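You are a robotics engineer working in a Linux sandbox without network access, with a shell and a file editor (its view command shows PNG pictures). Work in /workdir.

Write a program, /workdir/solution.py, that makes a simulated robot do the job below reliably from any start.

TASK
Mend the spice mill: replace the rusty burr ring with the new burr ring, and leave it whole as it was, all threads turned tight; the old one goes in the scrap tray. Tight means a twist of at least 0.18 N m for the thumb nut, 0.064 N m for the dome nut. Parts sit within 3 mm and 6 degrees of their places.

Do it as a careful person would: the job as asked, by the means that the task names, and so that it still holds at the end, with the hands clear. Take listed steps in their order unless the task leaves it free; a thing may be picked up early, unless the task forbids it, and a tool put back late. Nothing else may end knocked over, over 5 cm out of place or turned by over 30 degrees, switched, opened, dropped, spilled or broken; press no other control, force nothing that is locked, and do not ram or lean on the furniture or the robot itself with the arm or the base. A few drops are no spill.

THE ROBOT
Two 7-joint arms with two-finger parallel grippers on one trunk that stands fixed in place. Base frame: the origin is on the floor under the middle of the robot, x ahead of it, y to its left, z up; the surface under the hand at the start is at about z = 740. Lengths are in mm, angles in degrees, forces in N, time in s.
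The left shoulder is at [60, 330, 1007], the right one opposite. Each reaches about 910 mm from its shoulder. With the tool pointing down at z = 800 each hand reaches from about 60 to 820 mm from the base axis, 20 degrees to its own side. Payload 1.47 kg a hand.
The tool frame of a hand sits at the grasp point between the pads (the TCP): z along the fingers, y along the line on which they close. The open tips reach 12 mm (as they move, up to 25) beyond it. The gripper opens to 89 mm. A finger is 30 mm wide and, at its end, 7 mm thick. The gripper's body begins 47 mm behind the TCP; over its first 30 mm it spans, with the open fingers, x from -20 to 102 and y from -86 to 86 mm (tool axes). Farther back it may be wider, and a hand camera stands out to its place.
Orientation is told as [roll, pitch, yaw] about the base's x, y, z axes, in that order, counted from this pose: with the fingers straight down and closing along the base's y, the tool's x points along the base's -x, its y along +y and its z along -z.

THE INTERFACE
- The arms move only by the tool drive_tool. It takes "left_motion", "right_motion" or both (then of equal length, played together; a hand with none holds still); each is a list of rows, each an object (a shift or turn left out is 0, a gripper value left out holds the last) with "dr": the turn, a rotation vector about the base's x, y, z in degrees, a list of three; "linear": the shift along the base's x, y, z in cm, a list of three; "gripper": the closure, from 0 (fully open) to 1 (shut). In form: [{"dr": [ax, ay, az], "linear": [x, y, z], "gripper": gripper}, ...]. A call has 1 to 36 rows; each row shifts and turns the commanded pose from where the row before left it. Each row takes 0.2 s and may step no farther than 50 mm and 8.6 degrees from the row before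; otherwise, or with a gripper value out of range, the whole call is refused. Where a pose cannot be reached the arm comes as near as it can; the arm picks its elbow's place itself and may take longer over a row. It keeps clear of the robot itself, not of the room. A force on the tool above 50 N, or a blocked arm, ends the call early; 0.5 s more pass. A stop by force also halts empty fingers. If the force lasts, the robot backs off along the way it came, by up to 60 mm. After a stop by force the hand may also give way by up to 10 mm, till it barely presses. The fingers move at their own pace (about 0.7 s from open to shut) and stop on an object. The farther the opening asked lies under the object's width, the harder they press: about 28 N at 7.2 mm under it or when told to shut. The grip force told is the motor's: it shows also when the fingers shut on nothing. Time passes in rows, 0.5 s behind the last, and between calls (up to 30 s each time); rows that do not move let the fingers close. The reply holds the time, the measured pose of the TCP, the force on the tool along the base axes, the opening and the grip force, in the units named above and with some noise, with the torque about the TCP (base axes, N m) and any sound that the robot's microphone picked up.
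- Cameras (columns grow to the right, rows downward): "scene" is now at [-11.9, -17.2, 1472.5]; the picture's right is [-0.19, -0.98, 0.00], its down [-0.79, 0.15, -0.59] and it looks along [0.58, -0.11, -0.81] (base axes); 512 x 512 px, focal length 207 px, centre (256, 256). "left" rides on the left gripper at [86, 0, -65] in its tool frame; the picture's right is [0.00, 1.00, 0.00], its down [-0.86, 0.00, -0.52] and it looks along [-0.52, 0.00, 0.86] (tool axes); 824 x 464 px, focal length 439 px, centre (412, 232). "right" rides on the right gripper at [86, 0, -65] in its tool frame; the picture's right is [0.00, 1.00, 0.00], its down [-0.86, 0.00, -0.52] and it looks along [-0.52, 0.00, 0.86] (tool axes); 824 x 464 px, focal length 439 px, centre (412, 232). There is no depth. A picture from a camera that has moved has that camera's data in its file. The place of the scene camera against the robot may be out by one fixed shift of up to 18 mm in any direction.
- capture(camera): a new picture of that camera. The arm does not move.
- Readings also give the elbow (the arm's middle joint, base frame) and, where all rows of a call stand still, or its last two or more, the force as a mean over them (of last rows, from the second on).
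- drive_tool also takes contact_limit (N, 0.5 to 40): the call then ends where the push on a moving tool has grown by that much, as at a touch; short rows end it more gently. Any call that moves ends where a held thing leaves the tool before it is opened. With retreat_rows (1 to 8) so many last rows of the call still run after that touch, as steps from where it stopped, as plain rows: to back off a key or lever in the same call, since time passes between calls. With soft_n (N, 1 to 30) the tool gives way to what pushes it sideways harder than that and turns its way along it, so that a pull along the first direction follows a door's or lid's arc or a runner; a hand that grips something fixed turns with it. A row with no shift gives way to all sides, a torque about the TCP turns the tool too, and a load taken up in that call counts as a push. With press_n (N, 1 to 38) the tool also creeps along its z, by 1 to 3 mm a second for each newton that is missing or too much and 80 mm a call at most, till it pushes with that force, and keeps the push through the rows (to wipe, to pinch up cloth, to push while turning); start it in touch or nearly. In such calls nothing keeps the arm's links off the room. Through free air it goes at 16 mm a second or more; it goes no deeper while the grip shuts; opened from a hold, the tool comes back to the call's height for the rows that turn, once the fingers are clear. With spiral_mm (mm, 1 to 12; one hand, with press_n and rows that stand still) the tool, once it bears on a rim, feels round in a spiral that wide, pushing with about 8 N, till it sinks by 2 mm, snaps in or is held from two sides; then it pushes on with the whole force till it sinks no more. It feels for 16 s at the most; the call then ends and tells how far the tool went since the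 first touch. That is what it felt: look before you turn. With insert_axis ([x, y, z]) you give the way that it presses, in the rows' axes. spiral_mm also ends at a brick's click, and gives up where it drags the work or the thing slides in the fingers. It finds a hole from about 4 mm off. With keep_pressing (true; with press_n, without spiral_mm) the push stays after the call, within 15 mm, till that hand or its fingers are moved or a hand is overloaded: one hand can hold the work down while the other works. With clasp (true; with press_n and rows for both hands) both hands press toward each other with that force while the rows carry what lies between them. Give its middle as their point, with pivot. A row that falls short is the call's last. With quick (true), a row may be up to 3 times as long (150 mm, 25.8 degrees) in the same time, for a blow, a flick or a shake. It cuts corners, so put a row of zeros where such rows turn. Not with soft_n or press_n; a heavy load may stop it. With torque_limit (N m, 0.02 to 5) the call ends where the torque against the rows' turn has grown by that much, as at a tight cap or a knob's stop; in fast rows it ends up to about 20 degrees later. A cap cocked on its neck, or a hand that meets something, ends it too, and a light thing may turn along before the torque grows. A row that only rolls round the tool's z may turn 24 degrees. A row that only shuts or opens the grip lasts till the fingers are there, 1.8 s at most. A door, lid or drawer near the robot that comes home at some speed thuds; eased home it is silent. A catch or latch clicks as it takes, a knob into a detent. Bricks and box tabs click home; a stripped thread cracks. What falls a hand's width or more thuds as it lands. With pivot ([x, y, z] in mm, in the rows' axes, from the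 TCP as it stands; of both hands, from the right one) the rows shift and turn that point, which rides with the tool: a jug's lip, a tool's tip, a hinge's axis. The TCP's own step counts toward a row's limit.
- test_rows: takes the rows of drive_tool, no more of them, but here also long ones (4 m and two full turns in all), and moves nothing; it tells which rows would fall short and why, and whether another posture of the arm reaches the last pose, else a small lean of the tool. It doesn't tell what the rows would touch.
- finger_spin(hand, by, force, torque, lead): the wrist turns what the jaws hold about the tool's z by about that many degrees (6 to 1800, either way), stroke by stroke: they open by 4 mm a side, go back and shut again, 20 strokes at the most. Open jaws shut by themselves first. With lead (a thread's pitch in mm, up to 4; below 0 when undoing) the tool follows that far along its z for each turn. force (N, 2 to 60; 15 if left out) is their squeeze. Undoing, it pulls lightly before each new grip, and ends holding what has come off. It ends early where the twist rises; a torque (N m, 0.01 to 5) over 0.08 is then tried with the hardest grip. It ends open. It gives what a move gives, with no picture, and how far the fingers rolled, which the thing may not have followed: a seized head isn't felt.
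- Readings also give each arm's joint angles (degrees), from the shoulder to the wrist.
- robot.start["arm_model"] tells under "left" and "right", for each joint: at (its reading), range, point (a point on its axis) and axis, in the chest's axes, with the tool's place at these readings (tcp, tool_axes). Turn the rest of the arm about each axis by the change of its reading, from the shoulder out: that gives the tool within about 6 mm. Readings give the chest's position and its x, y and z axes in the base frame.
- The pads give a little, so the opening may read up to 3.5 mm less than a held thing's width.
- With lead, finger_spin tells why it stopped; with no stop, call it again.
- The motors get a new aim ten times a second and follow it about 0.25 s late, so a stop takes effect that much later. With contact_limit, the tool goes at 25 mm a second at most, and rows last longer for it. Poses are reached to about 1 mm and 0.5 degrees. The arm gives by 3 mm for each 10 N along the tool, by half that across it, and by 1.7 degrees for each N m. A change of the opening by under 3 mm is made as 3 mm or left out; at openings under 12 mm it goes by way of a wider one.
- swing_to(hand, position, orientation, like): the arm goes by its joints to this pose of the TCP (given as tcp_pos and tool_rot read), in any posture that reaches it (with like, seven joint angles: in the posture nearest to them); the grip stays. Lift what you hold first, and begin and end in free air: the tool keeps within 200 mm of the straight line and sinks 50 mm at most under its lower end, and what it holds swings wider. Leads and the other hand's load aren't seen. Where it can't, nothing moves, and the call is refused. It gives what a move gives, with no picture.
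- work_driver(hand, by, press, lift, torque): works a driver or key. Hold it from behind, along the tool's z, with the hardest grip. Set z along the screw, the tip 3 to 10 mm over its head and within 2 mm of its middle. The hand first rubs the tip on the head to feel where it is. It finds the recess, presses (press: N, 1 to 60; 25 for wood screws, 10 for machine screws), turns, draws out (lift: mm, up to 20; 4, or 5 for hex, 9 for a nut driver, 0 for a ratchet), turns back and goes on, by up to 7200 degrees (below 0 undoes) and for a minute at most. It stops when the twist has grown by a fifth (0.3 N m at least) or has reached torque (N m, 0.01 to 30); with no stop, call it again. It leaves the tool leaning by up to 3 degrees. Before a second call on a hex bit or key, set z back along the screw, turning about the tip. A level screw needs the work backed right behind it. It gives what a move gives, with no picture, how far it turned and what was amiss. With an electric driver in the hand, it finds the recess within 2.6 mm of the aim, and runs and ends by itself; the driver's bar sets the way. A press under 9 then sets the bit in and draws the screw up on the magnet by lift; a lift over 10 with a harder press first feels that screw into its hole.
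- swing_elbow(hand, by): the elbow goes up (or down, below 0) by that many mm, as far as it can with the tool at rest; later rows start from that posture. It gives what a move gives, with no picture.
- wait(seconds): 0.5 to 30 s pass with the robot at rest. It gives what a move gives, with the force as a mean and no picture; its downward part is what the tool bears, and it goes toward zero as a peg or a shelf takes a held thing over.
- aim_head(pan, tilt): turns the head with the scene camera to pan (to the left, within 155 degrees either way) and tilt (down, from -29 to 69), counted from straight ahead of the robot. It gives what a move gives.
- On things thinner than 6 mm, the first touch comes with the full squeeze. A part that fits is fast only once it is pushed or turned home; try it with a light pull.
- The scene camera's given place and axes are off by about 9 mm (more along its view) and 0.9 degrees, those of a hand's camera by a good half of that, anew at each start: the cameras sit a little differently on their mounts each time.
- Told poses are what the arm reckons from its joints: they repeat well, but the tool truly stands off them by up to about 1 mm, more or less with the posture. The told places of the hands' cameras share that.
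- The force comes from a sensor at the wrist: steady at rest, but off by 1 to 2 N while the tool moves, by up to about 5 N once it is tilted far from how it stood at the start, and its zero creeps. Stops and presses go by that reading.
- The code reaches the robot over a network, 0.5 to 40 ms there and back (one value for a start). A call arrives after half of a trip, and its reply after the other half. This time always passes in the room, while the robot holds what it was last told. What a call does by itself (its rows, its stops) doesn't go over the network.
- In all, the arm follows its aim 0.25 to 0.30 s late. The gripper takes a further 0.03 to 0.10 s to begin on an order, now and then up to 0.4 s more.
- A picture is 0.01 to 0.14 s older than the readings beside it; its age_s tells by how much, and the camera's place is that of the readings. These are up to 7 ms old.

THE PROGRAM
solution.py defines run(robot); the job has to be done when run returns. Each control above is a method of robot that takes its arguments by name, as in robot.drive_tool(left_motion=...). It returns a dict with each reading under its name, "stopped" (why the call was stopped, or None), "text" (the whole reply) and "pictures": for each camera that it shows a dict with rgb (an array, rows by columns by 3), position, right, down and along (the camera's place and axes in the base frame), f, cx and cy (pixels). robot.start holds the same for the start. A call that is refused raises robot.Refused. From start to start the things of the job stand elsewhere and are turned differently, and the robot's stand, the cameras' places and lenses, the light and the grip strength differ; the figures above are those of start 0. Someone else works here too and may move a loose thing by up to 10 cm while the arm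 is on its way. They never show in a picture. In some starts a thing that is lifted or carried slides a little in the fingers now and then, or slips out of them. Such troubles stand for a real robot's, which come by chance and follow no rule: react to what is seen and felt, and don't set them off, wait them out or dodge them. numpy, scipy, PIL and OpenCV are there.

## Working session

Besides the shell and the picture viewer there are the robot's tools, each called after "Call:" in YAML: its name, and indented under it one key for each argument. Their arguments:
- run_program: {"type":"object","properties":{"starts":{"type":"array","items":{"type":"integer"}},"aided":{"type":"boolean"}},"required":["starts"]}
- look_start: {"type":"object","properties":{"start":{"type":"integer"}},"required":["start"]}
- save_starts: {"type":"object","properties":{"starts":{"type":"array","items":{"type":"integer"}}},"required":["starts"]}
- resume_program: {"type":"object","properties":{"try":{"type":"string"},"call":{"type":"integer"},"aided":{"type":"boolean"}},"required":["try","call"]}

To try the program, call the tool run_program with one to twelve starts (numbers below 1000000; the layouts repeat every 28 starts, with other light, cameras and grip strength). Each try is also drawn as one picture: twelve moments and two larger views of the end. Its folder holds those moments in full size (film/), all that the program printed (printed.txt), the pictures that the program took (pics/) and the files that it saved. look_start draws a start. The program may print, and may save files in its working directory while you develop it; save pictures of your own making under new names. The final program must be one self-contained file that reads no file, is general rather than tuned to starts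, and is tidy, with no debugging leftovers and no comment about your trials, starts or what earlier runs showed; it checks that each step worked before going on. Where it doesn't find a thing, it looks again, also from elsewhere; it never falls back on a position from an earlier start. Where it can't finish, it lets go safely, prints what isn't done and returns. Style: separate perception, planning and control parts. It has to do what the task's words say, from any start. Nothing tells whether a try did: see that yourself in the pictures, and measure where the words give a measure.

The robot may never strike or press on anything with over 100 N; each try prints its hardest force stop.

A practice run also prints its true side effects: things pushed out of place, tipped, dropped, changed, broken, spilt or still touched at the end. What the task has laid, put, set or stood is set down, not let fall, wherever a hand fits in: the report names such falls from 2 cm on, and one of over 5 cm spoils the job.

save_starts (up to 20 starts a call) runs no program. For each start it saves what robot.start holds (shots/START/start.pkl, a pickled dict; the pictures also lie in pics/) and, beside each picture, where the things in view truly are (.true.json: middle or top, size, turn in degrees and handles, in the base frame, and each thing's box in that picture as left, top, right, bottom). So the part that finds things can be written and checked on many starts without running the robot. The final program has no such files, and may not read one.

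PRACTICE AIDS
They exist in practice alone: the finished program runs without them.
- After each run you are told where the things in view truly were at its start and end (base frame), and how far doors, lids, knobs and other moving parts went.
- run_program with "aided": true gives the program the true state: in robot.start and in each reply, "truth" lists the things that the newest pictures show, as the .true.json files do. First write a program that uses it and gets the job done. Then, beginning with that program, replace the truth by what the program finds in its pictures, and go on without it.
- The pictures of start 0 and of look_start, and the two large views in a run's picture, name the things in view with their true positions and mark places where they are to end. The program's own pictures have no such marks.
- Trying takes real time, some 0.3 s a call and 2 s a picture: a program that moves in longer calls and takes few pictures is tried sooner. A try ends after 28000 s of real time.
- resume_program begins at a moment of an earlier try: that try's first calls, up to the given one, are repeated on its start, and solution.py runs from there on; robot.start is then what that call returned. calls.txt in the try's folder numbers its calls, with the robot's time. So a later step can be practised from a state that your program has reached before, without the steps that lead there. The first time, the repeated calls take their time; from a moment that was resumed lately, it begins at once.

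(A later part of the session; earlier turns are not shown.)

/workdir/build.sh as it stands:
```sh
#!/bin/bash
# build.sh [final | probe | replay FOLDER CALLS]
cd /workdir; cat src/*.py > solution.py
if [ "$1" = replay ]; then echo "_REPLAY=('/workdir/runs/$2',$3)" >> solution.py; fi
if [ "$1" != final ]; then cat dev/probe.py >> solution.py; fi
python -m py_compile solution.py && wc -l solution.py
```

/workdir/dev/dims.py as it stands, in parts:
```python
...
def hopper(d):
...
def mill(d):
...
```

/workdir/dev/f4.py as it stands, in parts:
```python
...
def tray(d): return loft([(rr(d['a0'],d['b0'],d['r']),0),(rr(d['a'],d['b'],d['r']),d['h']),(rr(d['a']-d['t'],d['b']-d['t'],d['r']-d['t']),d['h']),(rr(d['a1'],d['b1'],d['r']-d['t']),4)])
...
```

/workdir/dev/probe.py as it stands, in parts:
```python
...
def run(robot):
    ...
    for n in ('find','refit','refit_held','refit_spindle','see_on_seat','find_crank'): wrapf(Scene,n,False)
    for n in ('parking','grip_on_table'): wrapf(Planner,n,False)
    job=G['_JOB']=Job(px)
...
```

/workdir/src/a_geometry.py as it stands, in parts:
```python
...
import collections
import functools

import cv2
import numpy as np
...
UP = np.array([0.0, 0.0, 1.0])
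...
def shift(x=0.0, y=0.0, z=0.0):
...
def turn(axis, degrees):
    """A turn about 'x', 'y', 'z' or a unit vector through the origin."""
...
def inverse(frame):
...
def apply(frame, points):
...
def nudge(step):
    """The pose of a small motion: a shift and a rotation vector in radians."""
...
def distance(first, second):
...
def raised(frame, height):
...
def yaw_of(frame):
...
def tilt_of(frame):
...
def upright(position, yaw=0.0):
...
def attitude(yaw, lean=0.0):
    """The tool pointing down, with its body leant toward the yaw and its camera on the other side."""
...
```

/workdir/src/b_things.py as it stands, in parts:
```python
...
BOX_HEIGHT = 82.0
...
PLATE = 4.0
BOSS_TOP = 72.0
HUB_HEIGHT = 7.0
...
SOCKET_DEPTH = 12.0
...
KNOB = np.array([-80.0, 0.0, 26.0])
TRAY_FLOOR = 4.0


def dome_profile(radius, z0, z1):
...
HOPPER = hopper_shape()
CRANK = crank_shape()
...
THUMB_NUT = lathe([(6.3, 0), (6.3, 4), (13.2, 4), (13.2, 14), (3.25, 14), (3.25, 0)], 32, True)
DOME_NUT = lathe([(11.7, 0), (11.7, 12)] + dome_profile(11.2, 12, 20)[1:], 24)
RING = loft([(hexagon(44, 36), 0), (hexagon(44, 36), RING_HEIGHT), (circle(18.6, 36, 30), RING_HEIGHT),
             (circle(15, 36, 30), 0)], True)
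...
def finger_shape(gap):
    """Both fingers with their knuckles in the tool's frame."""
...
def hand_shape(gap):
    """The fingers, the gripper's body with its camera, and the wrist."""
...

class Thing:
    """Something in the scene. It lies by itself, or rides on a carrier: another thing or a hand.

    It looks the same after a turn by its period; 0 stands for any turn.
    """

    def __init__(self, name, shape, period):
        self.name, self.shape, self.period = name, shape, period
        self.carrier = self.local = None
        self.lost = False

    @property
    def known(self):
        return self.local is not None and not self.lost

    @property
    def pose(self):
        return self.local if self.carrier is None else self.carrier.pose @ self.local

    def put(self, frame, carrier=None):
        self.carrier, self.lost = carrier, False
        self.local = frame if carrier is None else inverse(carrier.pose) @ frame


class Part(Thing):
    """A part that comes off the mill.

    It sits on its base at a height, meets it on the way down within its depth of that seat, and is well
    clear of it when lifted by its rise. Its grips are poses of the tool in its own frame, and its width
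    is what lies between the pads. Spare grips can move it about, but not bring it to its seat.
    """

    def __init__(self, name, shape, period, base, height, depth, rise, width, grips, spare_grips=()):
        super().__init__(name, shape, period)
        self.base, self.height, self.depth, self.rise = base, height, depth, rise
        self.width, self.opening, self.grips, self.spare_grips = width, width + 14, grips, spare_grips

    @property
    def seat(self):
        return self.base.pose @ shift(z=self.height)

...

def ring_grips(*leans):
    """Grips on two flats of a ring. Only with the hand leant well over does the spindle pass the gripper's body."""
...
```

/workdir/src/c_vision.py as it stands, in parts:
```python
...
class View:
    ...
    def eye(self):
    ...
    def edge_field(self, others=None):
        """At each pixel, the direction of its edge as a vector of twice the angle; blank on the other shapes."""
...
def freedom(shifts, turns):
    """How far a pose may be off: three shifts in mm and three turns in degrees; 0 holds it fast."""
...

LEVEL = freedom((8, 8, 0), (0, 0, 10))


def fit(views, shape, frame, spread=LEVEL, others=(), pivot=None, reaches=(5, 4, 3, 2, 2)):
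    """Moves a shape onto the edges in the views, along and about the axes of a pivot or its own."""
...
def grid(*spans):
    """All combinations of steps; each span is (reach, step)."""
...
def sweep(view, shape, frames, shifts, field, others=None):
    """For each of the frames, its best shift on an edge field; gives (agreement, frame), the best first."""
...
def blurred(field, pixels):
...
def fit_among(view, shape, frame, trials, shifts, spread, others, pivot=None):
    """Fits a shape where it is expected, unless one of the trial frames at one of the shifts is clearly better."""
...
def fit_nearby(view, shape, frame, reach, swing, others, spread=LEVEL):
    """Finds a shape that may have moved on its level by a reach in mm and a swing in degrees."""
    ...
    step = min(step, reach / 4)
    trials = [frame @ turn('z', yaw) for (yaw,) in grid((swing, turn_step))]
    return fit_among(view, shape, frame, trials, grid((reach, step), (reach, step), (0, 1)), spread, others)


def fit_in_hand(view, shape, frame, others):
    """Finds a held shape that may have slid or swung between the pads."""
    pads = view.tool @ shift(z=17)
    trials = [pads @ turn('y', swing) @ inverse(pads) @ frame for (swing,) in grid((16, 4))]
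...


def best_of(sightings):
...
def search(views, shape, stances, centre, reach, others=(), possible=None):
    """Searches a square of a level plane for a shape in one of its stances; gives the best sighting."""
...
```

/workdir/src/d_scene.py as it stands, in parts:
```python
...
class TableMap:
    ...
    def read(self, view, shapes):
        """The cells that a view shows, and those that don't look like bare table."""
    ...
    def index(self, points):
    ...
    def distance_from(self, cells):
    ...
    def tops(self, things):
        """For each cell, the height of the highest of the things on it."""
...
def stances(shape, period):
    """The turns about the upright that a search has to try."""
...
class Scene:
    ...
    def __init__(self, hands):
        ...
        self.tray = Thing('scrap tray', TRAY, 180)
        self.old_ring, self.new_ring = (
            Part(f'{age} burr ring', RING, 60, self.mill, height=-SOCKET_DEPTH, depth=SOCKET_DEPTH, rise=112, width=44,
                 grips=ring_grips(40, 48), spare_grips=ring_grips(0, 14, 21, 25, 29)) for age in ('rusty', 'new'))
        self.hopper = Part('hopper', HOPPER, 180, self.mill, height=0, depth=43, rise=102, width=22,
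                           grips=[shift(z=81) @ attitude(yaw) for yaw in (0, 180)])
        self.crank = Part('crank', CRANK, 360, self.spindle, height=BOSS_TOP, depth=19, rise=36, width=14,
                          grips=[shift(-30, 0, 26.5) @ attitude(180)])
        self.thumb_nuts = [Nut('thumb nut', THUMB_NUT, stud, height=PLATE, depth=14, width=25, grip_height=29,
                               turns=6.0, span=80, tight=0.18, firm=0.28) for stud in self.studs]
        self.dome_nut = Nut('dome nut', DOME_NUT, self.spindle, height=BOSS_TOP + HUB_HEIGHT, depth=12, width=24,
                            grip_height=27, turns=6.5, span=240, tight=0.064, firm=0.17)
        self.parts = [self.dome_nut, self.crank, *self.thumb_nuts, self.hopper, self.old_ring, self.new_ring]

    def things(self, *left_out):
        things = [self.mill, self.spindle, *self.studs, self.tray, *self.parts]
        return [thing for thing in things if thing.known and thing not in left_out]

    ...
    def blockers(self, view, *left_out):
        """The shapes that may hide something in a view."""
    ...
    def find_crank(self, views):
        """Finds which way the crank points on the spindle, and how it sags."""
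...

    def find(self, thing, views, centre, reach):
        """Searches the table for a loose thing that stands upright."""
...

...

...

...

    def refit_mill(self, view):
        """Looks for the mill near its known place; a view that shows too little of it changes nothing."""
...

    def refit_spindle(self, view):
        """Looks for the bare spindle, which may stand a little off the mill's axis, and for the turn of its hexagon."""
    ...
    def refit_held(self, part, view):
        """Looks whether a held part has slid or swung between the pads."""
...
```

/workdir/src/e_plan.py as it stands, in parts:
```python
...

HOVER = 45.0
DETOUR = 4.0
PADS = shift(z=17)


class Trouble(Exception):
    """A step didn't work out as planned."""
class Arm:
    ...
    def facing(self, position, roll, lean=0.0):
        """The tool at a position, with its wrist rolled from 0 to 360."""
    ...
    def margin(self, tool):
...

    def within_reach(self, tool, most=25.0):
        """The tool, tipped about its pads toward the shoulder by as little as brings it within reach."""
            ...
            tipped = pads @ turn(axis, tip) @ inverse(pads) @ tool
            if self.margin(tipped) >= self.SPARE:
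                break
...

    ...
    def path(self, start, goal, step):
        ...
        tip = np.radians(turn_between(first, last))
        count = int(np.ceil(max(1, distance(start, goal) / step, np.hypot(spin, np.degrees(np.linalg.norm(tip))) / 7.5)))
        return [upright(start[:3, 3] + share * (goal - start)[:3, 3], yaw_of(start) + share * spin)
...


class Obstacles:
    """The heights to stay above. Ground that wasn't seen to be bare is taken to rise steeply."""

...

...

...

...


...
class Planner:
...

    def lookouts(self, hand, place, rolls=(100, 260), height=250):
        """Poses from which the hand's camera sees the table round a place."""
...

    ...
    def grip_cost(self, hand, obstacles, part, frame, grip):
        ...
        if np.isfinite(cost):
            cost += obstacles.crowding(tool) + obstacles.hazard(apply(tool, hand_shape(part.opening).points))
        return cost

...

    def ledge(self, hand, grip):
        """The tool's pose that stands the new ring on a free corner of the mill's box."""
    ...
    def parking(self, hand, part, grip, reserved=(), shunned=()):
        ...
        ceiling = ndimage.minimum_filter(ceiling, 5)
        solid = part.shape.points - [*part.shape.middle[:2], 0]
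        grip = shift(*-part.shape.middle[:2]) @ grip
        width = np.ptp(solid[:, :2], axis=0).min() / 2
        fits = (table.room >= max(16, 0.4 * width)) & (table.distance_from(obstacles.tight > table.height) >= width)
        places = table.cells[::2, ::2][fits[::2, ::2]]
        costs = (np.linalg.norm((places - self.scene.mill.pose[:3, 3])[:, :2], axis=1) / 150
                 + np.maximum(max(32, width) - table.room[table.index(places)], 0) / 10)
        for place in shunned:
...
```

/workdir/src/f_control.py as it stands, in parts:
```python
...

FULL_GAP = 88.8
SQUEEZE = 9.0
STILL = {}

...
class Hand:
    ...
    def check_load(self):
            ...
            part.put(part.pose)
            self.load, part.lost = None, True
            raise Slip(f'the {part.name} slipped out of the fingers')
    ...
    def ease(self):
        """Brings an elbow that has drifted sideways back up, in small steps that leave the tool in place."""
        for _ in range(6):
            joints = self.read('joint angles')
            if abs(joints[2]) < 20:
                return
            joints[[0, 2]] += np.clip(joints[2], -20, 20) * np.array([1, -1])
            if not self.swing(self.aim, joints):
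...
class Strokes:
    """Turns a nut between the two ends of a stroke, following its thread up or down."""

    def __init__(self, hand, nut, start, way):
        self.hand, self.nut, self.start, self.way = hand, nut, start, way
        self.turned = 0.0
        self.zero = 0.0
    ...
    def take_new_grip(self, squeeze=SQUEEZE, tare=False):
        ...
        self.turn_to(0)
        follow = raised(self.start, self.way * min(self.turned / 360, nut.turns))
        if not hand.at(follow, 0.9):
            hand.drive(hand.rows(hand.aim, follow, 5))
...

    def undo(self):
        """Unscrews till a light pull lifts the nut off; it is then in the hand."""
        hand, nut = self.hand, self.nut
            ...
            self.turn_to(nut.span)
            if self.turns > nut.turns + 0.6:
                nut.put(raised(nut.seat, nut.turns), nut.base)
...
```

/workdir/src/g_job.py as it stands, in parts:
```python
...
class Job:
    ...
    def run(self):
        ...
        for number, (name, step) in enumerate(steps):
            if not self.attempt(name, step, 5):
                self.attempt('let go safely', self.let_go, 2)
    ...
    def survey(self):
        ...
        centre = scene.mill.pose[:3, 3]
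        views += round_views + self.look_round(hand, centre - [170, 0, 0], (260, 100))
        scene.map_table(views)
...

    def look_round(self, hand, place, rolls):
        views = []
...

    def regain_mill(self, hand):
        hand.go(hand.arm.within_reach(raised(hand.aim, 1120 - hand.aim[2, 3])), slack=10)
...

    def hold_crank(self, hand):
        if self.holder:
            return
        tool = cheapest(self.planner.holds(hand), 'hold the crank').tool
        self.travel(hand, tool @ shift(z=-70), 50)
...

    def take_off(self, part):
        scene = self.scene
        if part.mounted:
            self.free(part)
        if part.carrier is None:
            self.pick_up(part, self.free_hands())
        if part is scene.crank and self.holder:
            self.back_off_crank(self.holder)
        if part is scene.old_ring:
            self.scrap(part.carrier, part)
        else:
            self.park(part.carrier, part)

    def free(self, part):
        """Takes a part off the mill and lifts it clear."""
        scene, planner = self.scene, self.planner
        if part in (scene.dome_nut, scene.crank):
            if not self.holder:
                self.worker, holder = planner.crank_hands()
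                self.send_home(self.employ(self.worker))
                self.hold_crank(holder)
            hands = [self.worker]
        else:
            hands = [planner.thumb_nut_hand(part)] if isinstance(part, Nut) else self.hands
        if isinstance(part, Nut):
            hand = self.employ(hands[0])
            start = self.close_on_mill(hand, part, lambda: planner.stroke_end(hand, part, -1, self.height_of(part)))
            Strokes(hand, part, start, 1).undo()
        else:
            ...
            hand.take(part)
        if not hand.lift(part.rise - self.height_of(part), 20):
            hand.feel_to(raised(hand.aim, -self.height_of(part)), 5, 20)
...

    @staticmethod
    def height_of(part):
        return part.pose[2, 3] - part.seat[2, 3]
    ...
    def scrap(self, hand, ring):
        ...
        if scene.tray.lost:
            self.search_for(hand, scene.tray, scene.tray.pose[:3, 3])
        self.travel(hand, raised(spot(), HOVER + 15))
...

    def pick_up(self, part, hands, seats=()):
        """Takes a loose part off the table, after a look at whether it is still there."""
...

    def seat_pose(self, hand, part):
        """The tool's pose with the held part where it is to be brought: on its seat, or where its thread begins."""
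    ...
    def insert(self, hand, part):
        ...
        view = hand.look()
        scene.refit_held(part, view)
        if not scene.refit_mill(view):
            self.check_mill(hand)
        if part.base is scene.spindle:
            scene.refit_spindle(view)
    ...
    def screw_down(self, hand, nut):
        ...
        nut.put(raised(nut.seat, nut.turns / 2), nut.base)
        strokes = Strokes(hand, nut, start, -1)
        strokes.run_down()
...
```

```bash
cd /workdir && python - <<'EOF'
def sub(p,*pairs):
    s=open(p).read()
    for a,b in pairs:
        if isinstance(a,tuple):
            i=s.index(a[0]); j=s.index(a[1],i) if a[1] else len(s); s=s[:i]+b+s[j:]
        else:
            assert s.count(a)==1,(p,a,s.count(a)); s=s.replace(a,b)
    open(p,'w').write(s)
open('dev/ed.py','w').write('''def sub(p,*pairs):
    p='/workdir/'+p; s=open(p).read()
    for a,b in pairs:
        if isinstance(a,tuple):
            i=s.index(a[0]); j=s.index(a[1],i) if a[1] else len(s); s=s[:i]+b+s[j:]
        else:
            assert s.count(a)==1,(p,a,s.count(a)); s=s.replace(a,b)
    open(p,'w').write(s)
''')
sub('src/b_things.py',
(("class Thing:","def ring_grips"),'''class Thing:
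    """Something in the scene. It lies by itself, or rides on a carrier: another thing or a hand.

    It looks the same after a turn by its period; 0 stands for any turn. A lost thing has to be looked for,
    and a fallen one may not be standing upright.
    """

    def __init__(self, name, shape, period):
        self.name, self.shape, self.period = name, shape, period
        self.carrier = self.local = None
        self.lost = self.fallen = False

    @property
    def known(self):
        return self.local is not None and not self.lost

    @property
    def pose(self):
        return self.local if self.carrier is None else self.carrier.pose @ self.local

    def put(self, frame, carrier=None):
        self.carrier, self.lost = carrier, False
        self.local = frame if carrier is None else inverse(carrier.pose) @ frame


# Where a fallen part is taken to turn it over: the pads close along the frame's y, on the width.
# The tilts about that axis are those at which the part can come to rest.
Handle = collections.namedtuple('Handle', 'frame width tilts')


class Part(Thing):
    """A part that comes off the mill.

    It sits on its base at a height, meets it on the way down within its depth of that seat, and is well
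    clear of it when lifted by its rise. Its grips are poses of the tool in its own frame, with its girth
    between the pads. Spare grips can move it about, but not bring it to its seat.
    """

    PLAY = 14.0

    def __init__(self, name, shape, period, base, height, depth, rise, girth, grips, spare_grips, handle):
        super().__init__(name, shape, period)
        self.base, self.height, self.depth, self.rise = base, height, depth, rise
        self.girth, self.grips, self.spare_grips, self.handle = girth, grips, spare_grips, handle

    @property
    def width(self):
        return self.handle.width if self.fallen else self.girth

    @property
    def opening(self):
        return self.width + self.PLAY

    @property
    def seat(self):
        return self.base.pose @ shift(z=self.height)

    @property
    def mounted(self):
        return self.carrier is self.base

    @property
    def well_held(self):
        """Whether the hand that carries it has it nearly as in one of its grips."""
        held = inverse(self.local)
        return any(abs(tilt_of(held) - tilt_of(grip)) < 7 and np.linalg.norm(((held - grip) @ PADS)[:3, 3] * [2, 2, 1]) < 7
                   for grip in self.grips)

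    def resting(self, frame, *more):
        """A frame of the part, shifted so that it stands over the origin, with any more points on or above z = 0."""
        lowest = apply(frame, np.concatenate([self.shape.points, *more]))[:, 2].min()
        return shift(*-apply(frame, self.shape.middle)[:2], -lowest) @ frame


class Nut(Part):
    """A nut with a 1 mm thread, whose turns are also the mm from where the thread begins to the seat.

    It is turned in strokes of a span, and home to a firm twist, well above the one that counts as tight.
    """

    PLAY = 10.0

    def __init__(self, name, shape, base, height, depth, girth, waist, turns, span, tight, firm):
        self.grip_height = waist + 20
        grips = [shift(z=self.grip_height) @ attitude(yaw) for yaw in range(0, 360, 30)]
        spare_grips = [shift(z=waist) @ attitude(yaw, lean) @ shift(8, 0, -21)
                       for lean in (0, 25) for yaw in range(0, 360, 30)]
        super().__init__(name, shape, 0, base, height, depth, depth + 18, girth, grips, spare_grips,
                         Handle(shift(z=waist), girth, (90, 180)))
        self.turns, self.span, self.tight, self.firm = turns, span, tight, firm


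'''),
("TRAY_FLOOR = 4.0\n","TRAY_FLOOR = 4.0\nPADS = shift(z=17)\n"))
sub('src/c_vision.py',
("LEVEL = freedom((8, 8, 0), (0, 0, 10))\n","LEVEL = freedom((8, 8, 0), (0, 0, 10))\nLOOSE = freedom((3, 3, 4), (8, 8, 8))\n"),
('''    trials = [frame @ turn('z', yaw) for (yaw,) in grid((swing, turn_step))]
    return fit_among(view, shape, frame, trials, grid((reach, step), (reach, step), (0, 1)), spread, others)
''','''    pivot = pose(frame[:3, 3])
    trials = [pivot @ turn('z', yaw) @ inverse(pivot) @ frame for (yaw,) in grid((swing, turn_step))]
    return fit_among(view, shape, frame, trials, grid((reach, step), (reach, step), (0, 1)), spread, others, pivot)
'''),
("pads = view.tool @ shift(z=17)","pads = view.tool @ PADS"))
sub('src/d_scene.py',
(("        self.old_ring, self.new_ring = (","        self.parts = ["),'''        self.old_ring, self.new_ring = (
            Part(f'{age} burr ring', RING, 60, self.mill, height=-SOCKET_DEPTH, depth=SOCKET_DEPTH, rise=112, girth=44,
                 grips=ring_grips(40, 48), spare_grips=ring_grips(0, 14, 21, 25, 29), handle=Handle(shift(z=13), 50, tilts))
            for age, tilts in (('rusty', (90,)), ('new', (90, 180))))
        self.hopper = Part('hopper', HOPPER, 180, self.mill, height=0, depth=43, rise=102, girth=22,
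                           grips=[shift(z=81) @ attitude(yaw) for yaw in (0, 180)], spare_grips=[],
                           handle=Handle(shift(z=64), 22, ()))
        self.crank = Part('crank', CRANK, 360, self.spindle, height=BOSS_TOP, depth=19, rise=36, girth=14,
                          grips=[shift(-30, 0, 26.5) @ attitude(180)],
                          spare_grips=[shift(x, 0, 26.5) @ attitude(yaw) for x in (-26, -44) for yaw in (0, 180)],
                          handle=Handle(upright(KNOB, 90), 24, (90, -90)))
        self.thumb_nuts = [Nut('thumb nut', THUMB_NUT, stud, height=PLATE, depth=14, girth=25, waist=9,
                               turns=6.0, span=80, tight=0.18, firm=0.28) for stud in self.studs]
        self.dome_nut = Nut('dome nut', DOME_NUT, self.spindle, height=BOSS_TOP + HUB_HEIGHT, depth=12, girth=24,
                            waist=7, turns=6.5, span=240, tight=0.064, firm=0.17)
'''),
(("    def find(self, thing","    def refit_mill"),'''    def on_table(self, thing, shunned):
        """Tells for points whether a thing could be lying there."""
        table = self.table
        free = table.tops([self.mill] if thing.fallen else self.things(thing)) < table.height + 10
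        free &= table.distance_from(table.bare) < 90
        for place in shunned:
            free &= np.linalg.norm((table.cells - place)[..., :2], axis=2) > 20
        return lambda points: free[table.index(points)]

    def find(self, thing, views, centre, reach, shunned=()):
        """Searches for a thing that stands on the table or, if it has fallen, lies anyhow there or on the mill."""
        others = self.blockers(views[0], thing)
        levels = [(np.array([*centre[:2], self.table.height]), reach, self.on_table(thing, shunned))]
        families = [stances(thing.shape, thing.period)]
        sightings = []
        if thing.fallen:
            top = apply(self.mill.pose, [0, 0, PLATE * self.hopper.mounted])
            if np.linalg.norm((centre - top)[:2]) < reach + 100:
                levels.append((top, 100, lambda points: np.abs(apply(inverse(self.mill.pose), points)[:, :2]).max(1) < 68))
                sightings.append(self.see_on_base(thing, views))
            for tilt in thing.handle.tilts:
                lying = thing.resting(turn(thing.handle.frame[:3, 1], tilt))
                families.append([yaw @ lying for yaw in stances(thing.shape, thing.period if tilt == 180 else 360)])
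        sightings += [search(views, thing.shape, family, middle, span, others, possible)
                      for middle, span, possible in levels for family in families]
        if thing.fallen:
            loosened = [fit(views, thing.shape, seen.pose, LOOSE, others) for seen in sightings if seen.support > 0.2]
            sightings += [seen._replace(support=seen.support - 0.05) for seen in loosened]
        seen = best_of(seen for seen in sightings if seen.points > 70)
        if seen.support > 0.44:
            thing.put(seen.pose)
        return seen.support > 0.44

    def see_on_base(self, part, views):
        """Looks for a part that has fallen back onto what it belongs on."""
        others = self.blockers(views[0], part)
        frames = [part.seat @ stance for stance in stances(part.shape, part.period)]
        shifts = grid((6, 2), (6, 2), (part.depth / 2, 2)) + part.depth / 2 * UP
        guesses = [sweep(view, part.shape, frames, shifts, blurred(view.edge_field(), 2.5), others)[0][1] for view in views]
        return best_of(fit(views, part.shape, guess, freedom((3, 3, 3), (1, 1, 8)), others) for guess in guesses)

    def judge_fall(self, part):
        """Tells from a fallen part's pose whether it is upright after all, and whether it is on its base."""
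        part.fallen = tilt_of(part.pose) > 25
        x, y, z = apply(inverse(part.seat), part.pose[:3, 3])
        if not part.fallen and np.hypot(x, y) < 12 and -3 < z < part.depth + 3:
            part.put(part.pose, part.base)

    def refit(self, thing, view):
        """Looks for a loose thing near its known place."""
        swing = 12 if thing.period or thing.fallen else 0
        seen = fit_nearby(view, thing.shape, thing.pose, 10, swing, self.blockers(view, thing))
        if seen.support > 0.44:
            thing.put(seen.pose)
        return seen.support > 0.44

'''))
sub('src/e_plan.py',
("PADS = shift(z=17)\n",""),
(("        count = int(np.ceil(max(1, distance(start, goal) / step","class Obstacles"),'''        count = int(np.ceil(max(1, distance(start, goal) / step, np.hypot(spin, np.degrees(np.linalg.norm(tip))) / 6.5)))
        poses = [upright(start[:3, 3] + share * (goal - start)[:3, 3], yaw_of(start) + share * spin)
                 @ nudge([0, 0, 0, *(share * tip)]) @ first for share in np.arange(1, count) / count]
        return [self.within_reach(tool) if abs(spin) > 20 else tool for tool in poses] + [goal]


'''),
(("    def lookouts","    @staticmethod\n    def effort"),'''    def lookouts(self, hand, place, rolls, height):
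        """Poses, at a height over a place or as much higher as is clear, from which the hand's camera sees it."""
        obstacles, body, tools = self.obstacles_now(hand), hand_shape(round(FULL_GAP)).points, []
        for roll in rolls:
            for rise in range(0, 160, 20):
                tool = hand.arm.within_reach(hand.arm.facing(place + (height + rise) * UP, roll), spare=30)
                if np.isfinite(hand.arm.strain(tool) + obstacles.crowding(tool)) and obstacles.passable(apply(tool, body)):
                    tools.append(tool)
                    break
        return tools

'''),
("def within_reach(self, tool, most=25.0):","def within_reach(self, tool, most=25.0, spare=SPARE):"),
("if self.margin(tipped) >= self.SPARE:","if self.margin(tipped) >= spare:"),
("HOVER = 45.0\n","FULL_GAP = 88.8\nHOVER = 45.0\n"),
("    def ledge(self",'''    def grip_to_turn_over(self, part):
        """The hand and the grip that take a fallen part by its handle, so that it can be turned most upright."""
        ground = apply(part.pose, part.shape.points)[:, 2].min()
        fingers, grips = finger_shape(part.width).points, []
        for frame in alike(part.pose, part.period):
            handle = frame @ part.handle.frame
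            for half, lean in itertools.product((0, 180), (0, -20, -30, 20, 40)) if abs(handle[2, 1]) < 0.3 else ():
                tool = pose(handle[:3, 3]) @ attitude(yaw_of(handle) + half, lean) @ shift(lean / 4, 0, -17)
                tool = raised(tool, max(ground + 1.5 - apply(tool, fingers)[:, 2].min(), 0))
                grips.append(inverse(part.pose) @ tool)
        choices = []
        for hand in self.scene.hands:
            obstacles = self.obstacles_for(hand, part)
            choices += [Choice(self.grip_cost(hand, obstacles, part, part.pose, grip) + self.reluctance(hand)
                               + tilt_of(self.turned_over(part, grip)) / 8, hand, grip) for grip in grips]
        return cheapest(choices, f'take up the fallen {part.name}')

    @staticmethod
    def turned_over(part, grip):
        """The most upright stance that leaning the hand can give a part at the table."""
        frame = min((attitude(0, lean) @ inverse(grip) for lean in range(-28, 63, 5)), key=tilt_of)
        return part.resting(frame, apply(grip, hand_shape(round(part.opening)).points))

    def ledge(self'''),
('''        solid = part.shape.points - [*part.shape.middle[:2], 0]
        grip = shift(*-part.shape.middle[:2]) @ grip
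        width = np.ptp(solid[:, :2], axis=0).min() / 2
''','''        stance = self.turned_over(part, grip) if part.fallen else part.resting(np.eye(4))
        solid, grip = apply(stance, part.shape.points), stance @ grip
        width = np.ptp(solid[:, :2], axis=0).min() / 2
'''),
("np.maximum(max(32, width) - table.room[table.index(places)], 0) / 10)","np.maximum(max(64 if part.fallen else 36, width) - room[table.index(places)], 0) / 10)"),
('''        fits = (table.room >= max(16, 0.4 * width)) & (table.distance_from(obstacles.tight > table.height) >= width)
''','''        apart = table.distance_from(obstacles.tight > table.height)
        room = np.minimum(table.room, apart + 12)
        fits = (table.room >= max(16, 0.4 * width)) & (apart >= width)
'''),
("apply(tool, hand_shape(part.opening).points))\n        return cost","apply(tool, hand_shape(round(part.opening)).points))\n        return cost"))
sub('src/a_geometry.py',("import functools\n","import functools\nimport itertools\n"))
sub('src/f_control.py',
("FULL_GAP = 88.8\n",""),
("self.load, part.lost = None, True","self.load, part.lost, part.fallen = None, True, True"),
('''        for _ in range(6):
            joints = self.read('joint angles')
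            if abs(joints[2]) < 20:
                return
''','''        drift = np.inf
        for _ in range(6):
            joints = self.read('joint angles')
            if not 20 < abs(joints[2]) < drift - 2:
                return
            drift = abs(joints[2])
'''),
('''    def undo(self):
        """Unscrews till a light pull lifts the nut off; it is then in the hand."""''','''    def undo(self, turns):
        """Unscrews by some turns, and on till a light pull lifts the nut off; it is then in the hand."""'''),
("if self.turns > nut.turns + 0.6:","if self.turns > turns + 0.6:"),
('''        follow = raised(self.start, self.way * min(self.turned / 360, nut.turns))
''','''        follow = raised(self.start, self.way * min(self.turned / 360, self.travel))
'''),
('''    def __init__(self, hand, nut, start, way):
        self.hand, self.nut, self.start, self.way = hand, nut, start, way
''','''    def __init__(self, hand, nut, start, way, travel):
        self.hand, self.nut, self.start, self.way, self.travel = hand, nut, start, way, travel
'''),
('''    def undo(self, turns):
        """Unscrews by some turns, and on till''','''    def undo(self):
        """Unscrews till'''),
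("if self.turns > turns + 0.6:","if self.turns > self.travel + 0.6:"),
("following its thread up or down.","following its thread up or down by a travel in mm."))
sub('src/g_job.py',
("self.attempt(name, step, 5)","self.attempt(name, step, 7)"),
("self.look_round(hand, centre - [170, 0, 0], (260, 100))","self.look_round(hand, centre - [170, 0, BOX_HEIGHT], (260, 100))"),
(("    def look_round","    def regain_mill"),'''    def look_round(self, hand, place, rolls, height=250):
        views = []
        for tool in self.planner.lookouts(hand, place, rolls, height):
            self.travel(hand, tool, None if hand.load else FULL_GAP)
            views.append(hand.look())
        return views

    def search_for(self, hand, thing, centre):
        """Looks for a loose thing from more and more sides of a place, then from close by; returns the views."""
        scene, views, shunned = self.scene, [], []
        for offset in ((0, 0), (-150, 0), (150, 0), (0, 120), (0, -90)):
            thing.lost = True
            views += self.look_round(hand, np.array([*(centre[:2] + offset), scene.table.height]), (100, 220))
            while views and len(shunned) < 4 and scene.find(thing, views[-4:], centre, 300, shunned):
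                place = apply(thing.pose, thing.shape.middle)
                close = self.look_round(hand, place, (90, 180, 270), 110)
                if close and scene.find(thing, close, place, 0):
                    return views + close
                thing.lost = True
                shunned.append(place)
        thing.put(pose(centre))
        thing.lost = True
        raise Trouble(f'the {thing.name} was not found')

    def recover(self, part):
        """Finds a part that has fallen or was moved, and stands it upright."""
        for _ in range(7):
            if part.lost:
                if self.holder:
                    self.back_off_crank(self.holder)
                self.search_for(self.employ(self.last_looker), part, part.pose[:3, 3])
                self.scene.judge_fall(part)
            if not part.fallen:
                return
            if part.carrier is None:
                self.pick_up(part, self.planner.grip_to_turn_over(part))
            self.park(part.carrier, part)
            part.lost = True
        raise Trouble(f'the {part.name} could not be stood upright')

'''),
("    def hold_crank(self, hand):\n        if self.holder:\n            return\n",'''    def steady_crank(self):
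        """Has one hand hold the crank's knob, once the other has seen where that is."""
        if not self.holder:
            self.worker, holder = self.planner.crank_hands()
            hand = self.employ(self.worker)
            self.travel(hand, self.planner.views_round_mill(hand)[3], FULL_GAP)
            if not self.scene.find_crank([self.check_mill(hand)]):
                raise Trouble('the crank was not seen')
            self.send_home(hand)
            self.hold_crank(holder)

    def hold_crank(self, hand):
'''),
(("    def take_off","        if not hand.lift(part.rise"),'''    def take_off(self, part):
        self.recover(part)
        if part.mounted:
            self.free(part)
        if part.carrier is None:
            self.pick_up(part, self.planner.grip_on_table(part, self.free_hands()))
        if part is self.scene.old_ring:
            self.scrap(part.carrier, part)
        else:
            self.park(part.carrier, part)

    def free(self, part):
        """Takes a part off the mill and lifts it clear."""
        scene, planner = self.scene, self.planner
        if part is scene.dome_nut:
            self.steady_crank()
        if isinstance(part, Nut):
            hand = self.employ(self.worker if part is scene.dome_nut else planner.thumb_nut_hand(part))
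            height = self.height_of(part)
            start = self.close_on_mill(hand, part, lambda: planner.stroke_end(hand, part, -1, height))
            Strokes(hand, part, start, 1, max(part.turns - height, 0)).undo()
        else:
            _, hand, grip = planner.grip_on_mill(part, self.free_hands())
            self.close_on_mill(self.employ(hand), part, lambda: upright_grip(part.pose, grip))
            if self.holder:
                self.back_off_crank(self.holder)
            hand.take(part)
'''),
("self.search_for(hand, scene.tray, scene.tray.pose[:3, 3])","self.search_for(hand, scene.tray, scene.tray.pose[:3, 3])"),
(("    def pick_up","    def seat_pose"),'''    def pick_up(self, part, choice):
        """Takes a loose part up with a chosen hand and grip, after a look at whether it is still there."""
        _, hand, grip = choice
        self.travel(self.employ(hand), raised(part.pose @ grip, HOVER), part.opening)
        if not self.scene.refit(part, hand.look()):
            part.lost = True
            raise Trouble(f'the {part.name} was not where it had been seen')
        tool = part.pose @ grip
        hand.go(hand.arm.within_reach(raised(tool, HOVER - 10)))
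        if hand.feel_to(tool, 5, 6) > 2.5 or not hand.close_on(part.width):
            hand.set_gap(part.opening)
            part.lost = part.fallen = True
            raise Trouble(f'the {part.name} was not between the fingers')
        hand.take(part)
        hand.go(hand.arm.within_reach(raised(tool, HOVER / 2)), 8, slack=3)

    def put_on(self, part):
        scene = self.scene
        self.recover(part)
        if part is scene.dome_nut and part.carrier is None:
            self.steady_crank()
        if part.mounted:
            self.free(part)
        for _ in range(3):
            if part.carrier is None:
                self.fetch(part)
            if part.well_held:
                break
            self.lay_aside(part.carrier, part)
        else:
            raise Trouble(f'found no good grip on the {part.name}')
        hand = part.carrier
        self.insert(hand, part)
        if isinstance(part, Nut):
            self.screw_down(hand, part)
        else:
            if part is scene.crank:
                self.bring_crank_round(hand)
            hand.release(upright(part.seat[:3, 3], yaw_of(part.pose)), part.base)
        hand.go(hand.arm.within_reach(raised(hand.aim, HOVER)), 15, slack=3)
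        self.check_seat(hand, part)

    def fetch(self, part):
        """Takes a part up with a hand that has seen, with nothing in it, where the part is to go."""
        scene, planner = self.scene, self.planner
        if part in (scene.dome_nut, scene.crank):
            hands = [self.worker]
        else:
            hands = [planner.thumb_nut_hand(part)] if isinstance(part, Nut) else self.hands
        choice = planner.grip_on_table(part, hands, alike(part.seat, 60 if part is scene.crank else part.period))
        hand = self.employ(choice.hand)
        if part in (scene.new_ring, scene.crank) or (part is scene.hopper and hand is not self.last_looker):
            above = pose(apply(scene.mill.pose, [0, 0, 128])) @ attitude(yaw_of(scene.mill.pose) + 180)
            self.travel(hand, above, 50)
            if not scene.refit_spindle(self.check_mill(hand)):
                raise Trouble('the spindle was not seen standing in the mill')
        self.pick_up(part, choice)

    def lay_aside(self, hand, part):
        """Puts a part down for a better grip; for the ring there is room on the mill's box."""
        if part is not self.scene.new_ring:
            return self.park(hand, part)
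        self.travel(hand, raised(self.planner.ledge(hand, inverse(part.local)), HOVER))
        self.scene.refit_held(part, self.check_mill(hand))
        if not self.set_down(hand, self.planner.ledge(hand, inverse(part.local))):
            raise Trouble('the ring found no footing on the box')

'''),
('''        scene.refit_held(part, view)
        if not scene.refit_mill(view):''','''        scene.refit_held(part, view)
        if not part.well_held:
            raise Trouble(f'the {part.name} has slid in the fingers')
        if not scene.refit_mill(view):'''),
("Strokes(hand, nut, start, -1)","Strokes(hand, nut, start, -1, nut.turns)"))
EOF
grep -n "hand_shape(" src/e_plan.py | cut -c1-150; ./build.sh probe; python -m pyflakes solution.py 2>/dev/null | head
```

```text
165:        body = hand_shape(round(gap)).points
183:        obstacles, body, tools = self.obstacles_now(hand), hand_shape(round(FULL_GAP)).points, []
243:            cost += obstacles.crowding(tool) + obstacles.hazard(apply(tool, hand_shape(round(part.opening)).points))
295:        return part.resting(frame, apply(grip, hand_shape(round(part.opening)).points))
353:            clouds.append(apply(ring.pose @ grip, hand_shape(ring.opening).points))
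357:            clouds += [apply(tool @ inverse(grip), HOPPER.points), apply(tool, hand_shape(hopper.opening).points)]
359:            clouds.append(apply(cheapest(self.tray_spots(hand, grip), 'reach the tray').tool, hand_shape(ring.opening).points))
2176 solution.py
```

```bash
cd /workdir && sed -i "s/for n in ('parking','grip_on_table'): wrapf(Planner,n,False)/for n in ('grip_to_turn_over',): wrapf(Planner,n,False)/" dev/probe.py && ./build.sh probe && cd dev && OMP_NUM_THREADS=1 python t12.py 3 16 | sed 's/  */ /g' | cut -c1-330
```

```text
2176 solution.py
3 m[605. 20.] r[133. 49.]|Wl hold0.0|do l [112. 120.] y-270 c0.0|cr l [-120. 112.] y-180 c0.1|th l [ -24. -128.] y-245 c0.5|th l [-208. 96.] y25 c0.3|ho l [-144. -128.] y-165 c0.0|old l y90 c0.6 tray y-107|new l y-180 c4.6 L14|ledge [-40. 40. 0.] l y90 c0.2 L48|10s
16 m[705. 170.] r[155. 25.]|Wl hold0.3|do l [ 40. 128.] y-224 c1.6|cr l [ -56. -136.] y30 c0.0|th l [-56. 120.] y55 c0.6|th l [-112. 136.] y85 c0.0|ho l [-160. 48.] y-180 c0.0|old l y90 c0.3 tray y71|new l y-209 c5.2 L29|ledge [-40. 40. 0.] l y90 c0.0 L48|7s
```

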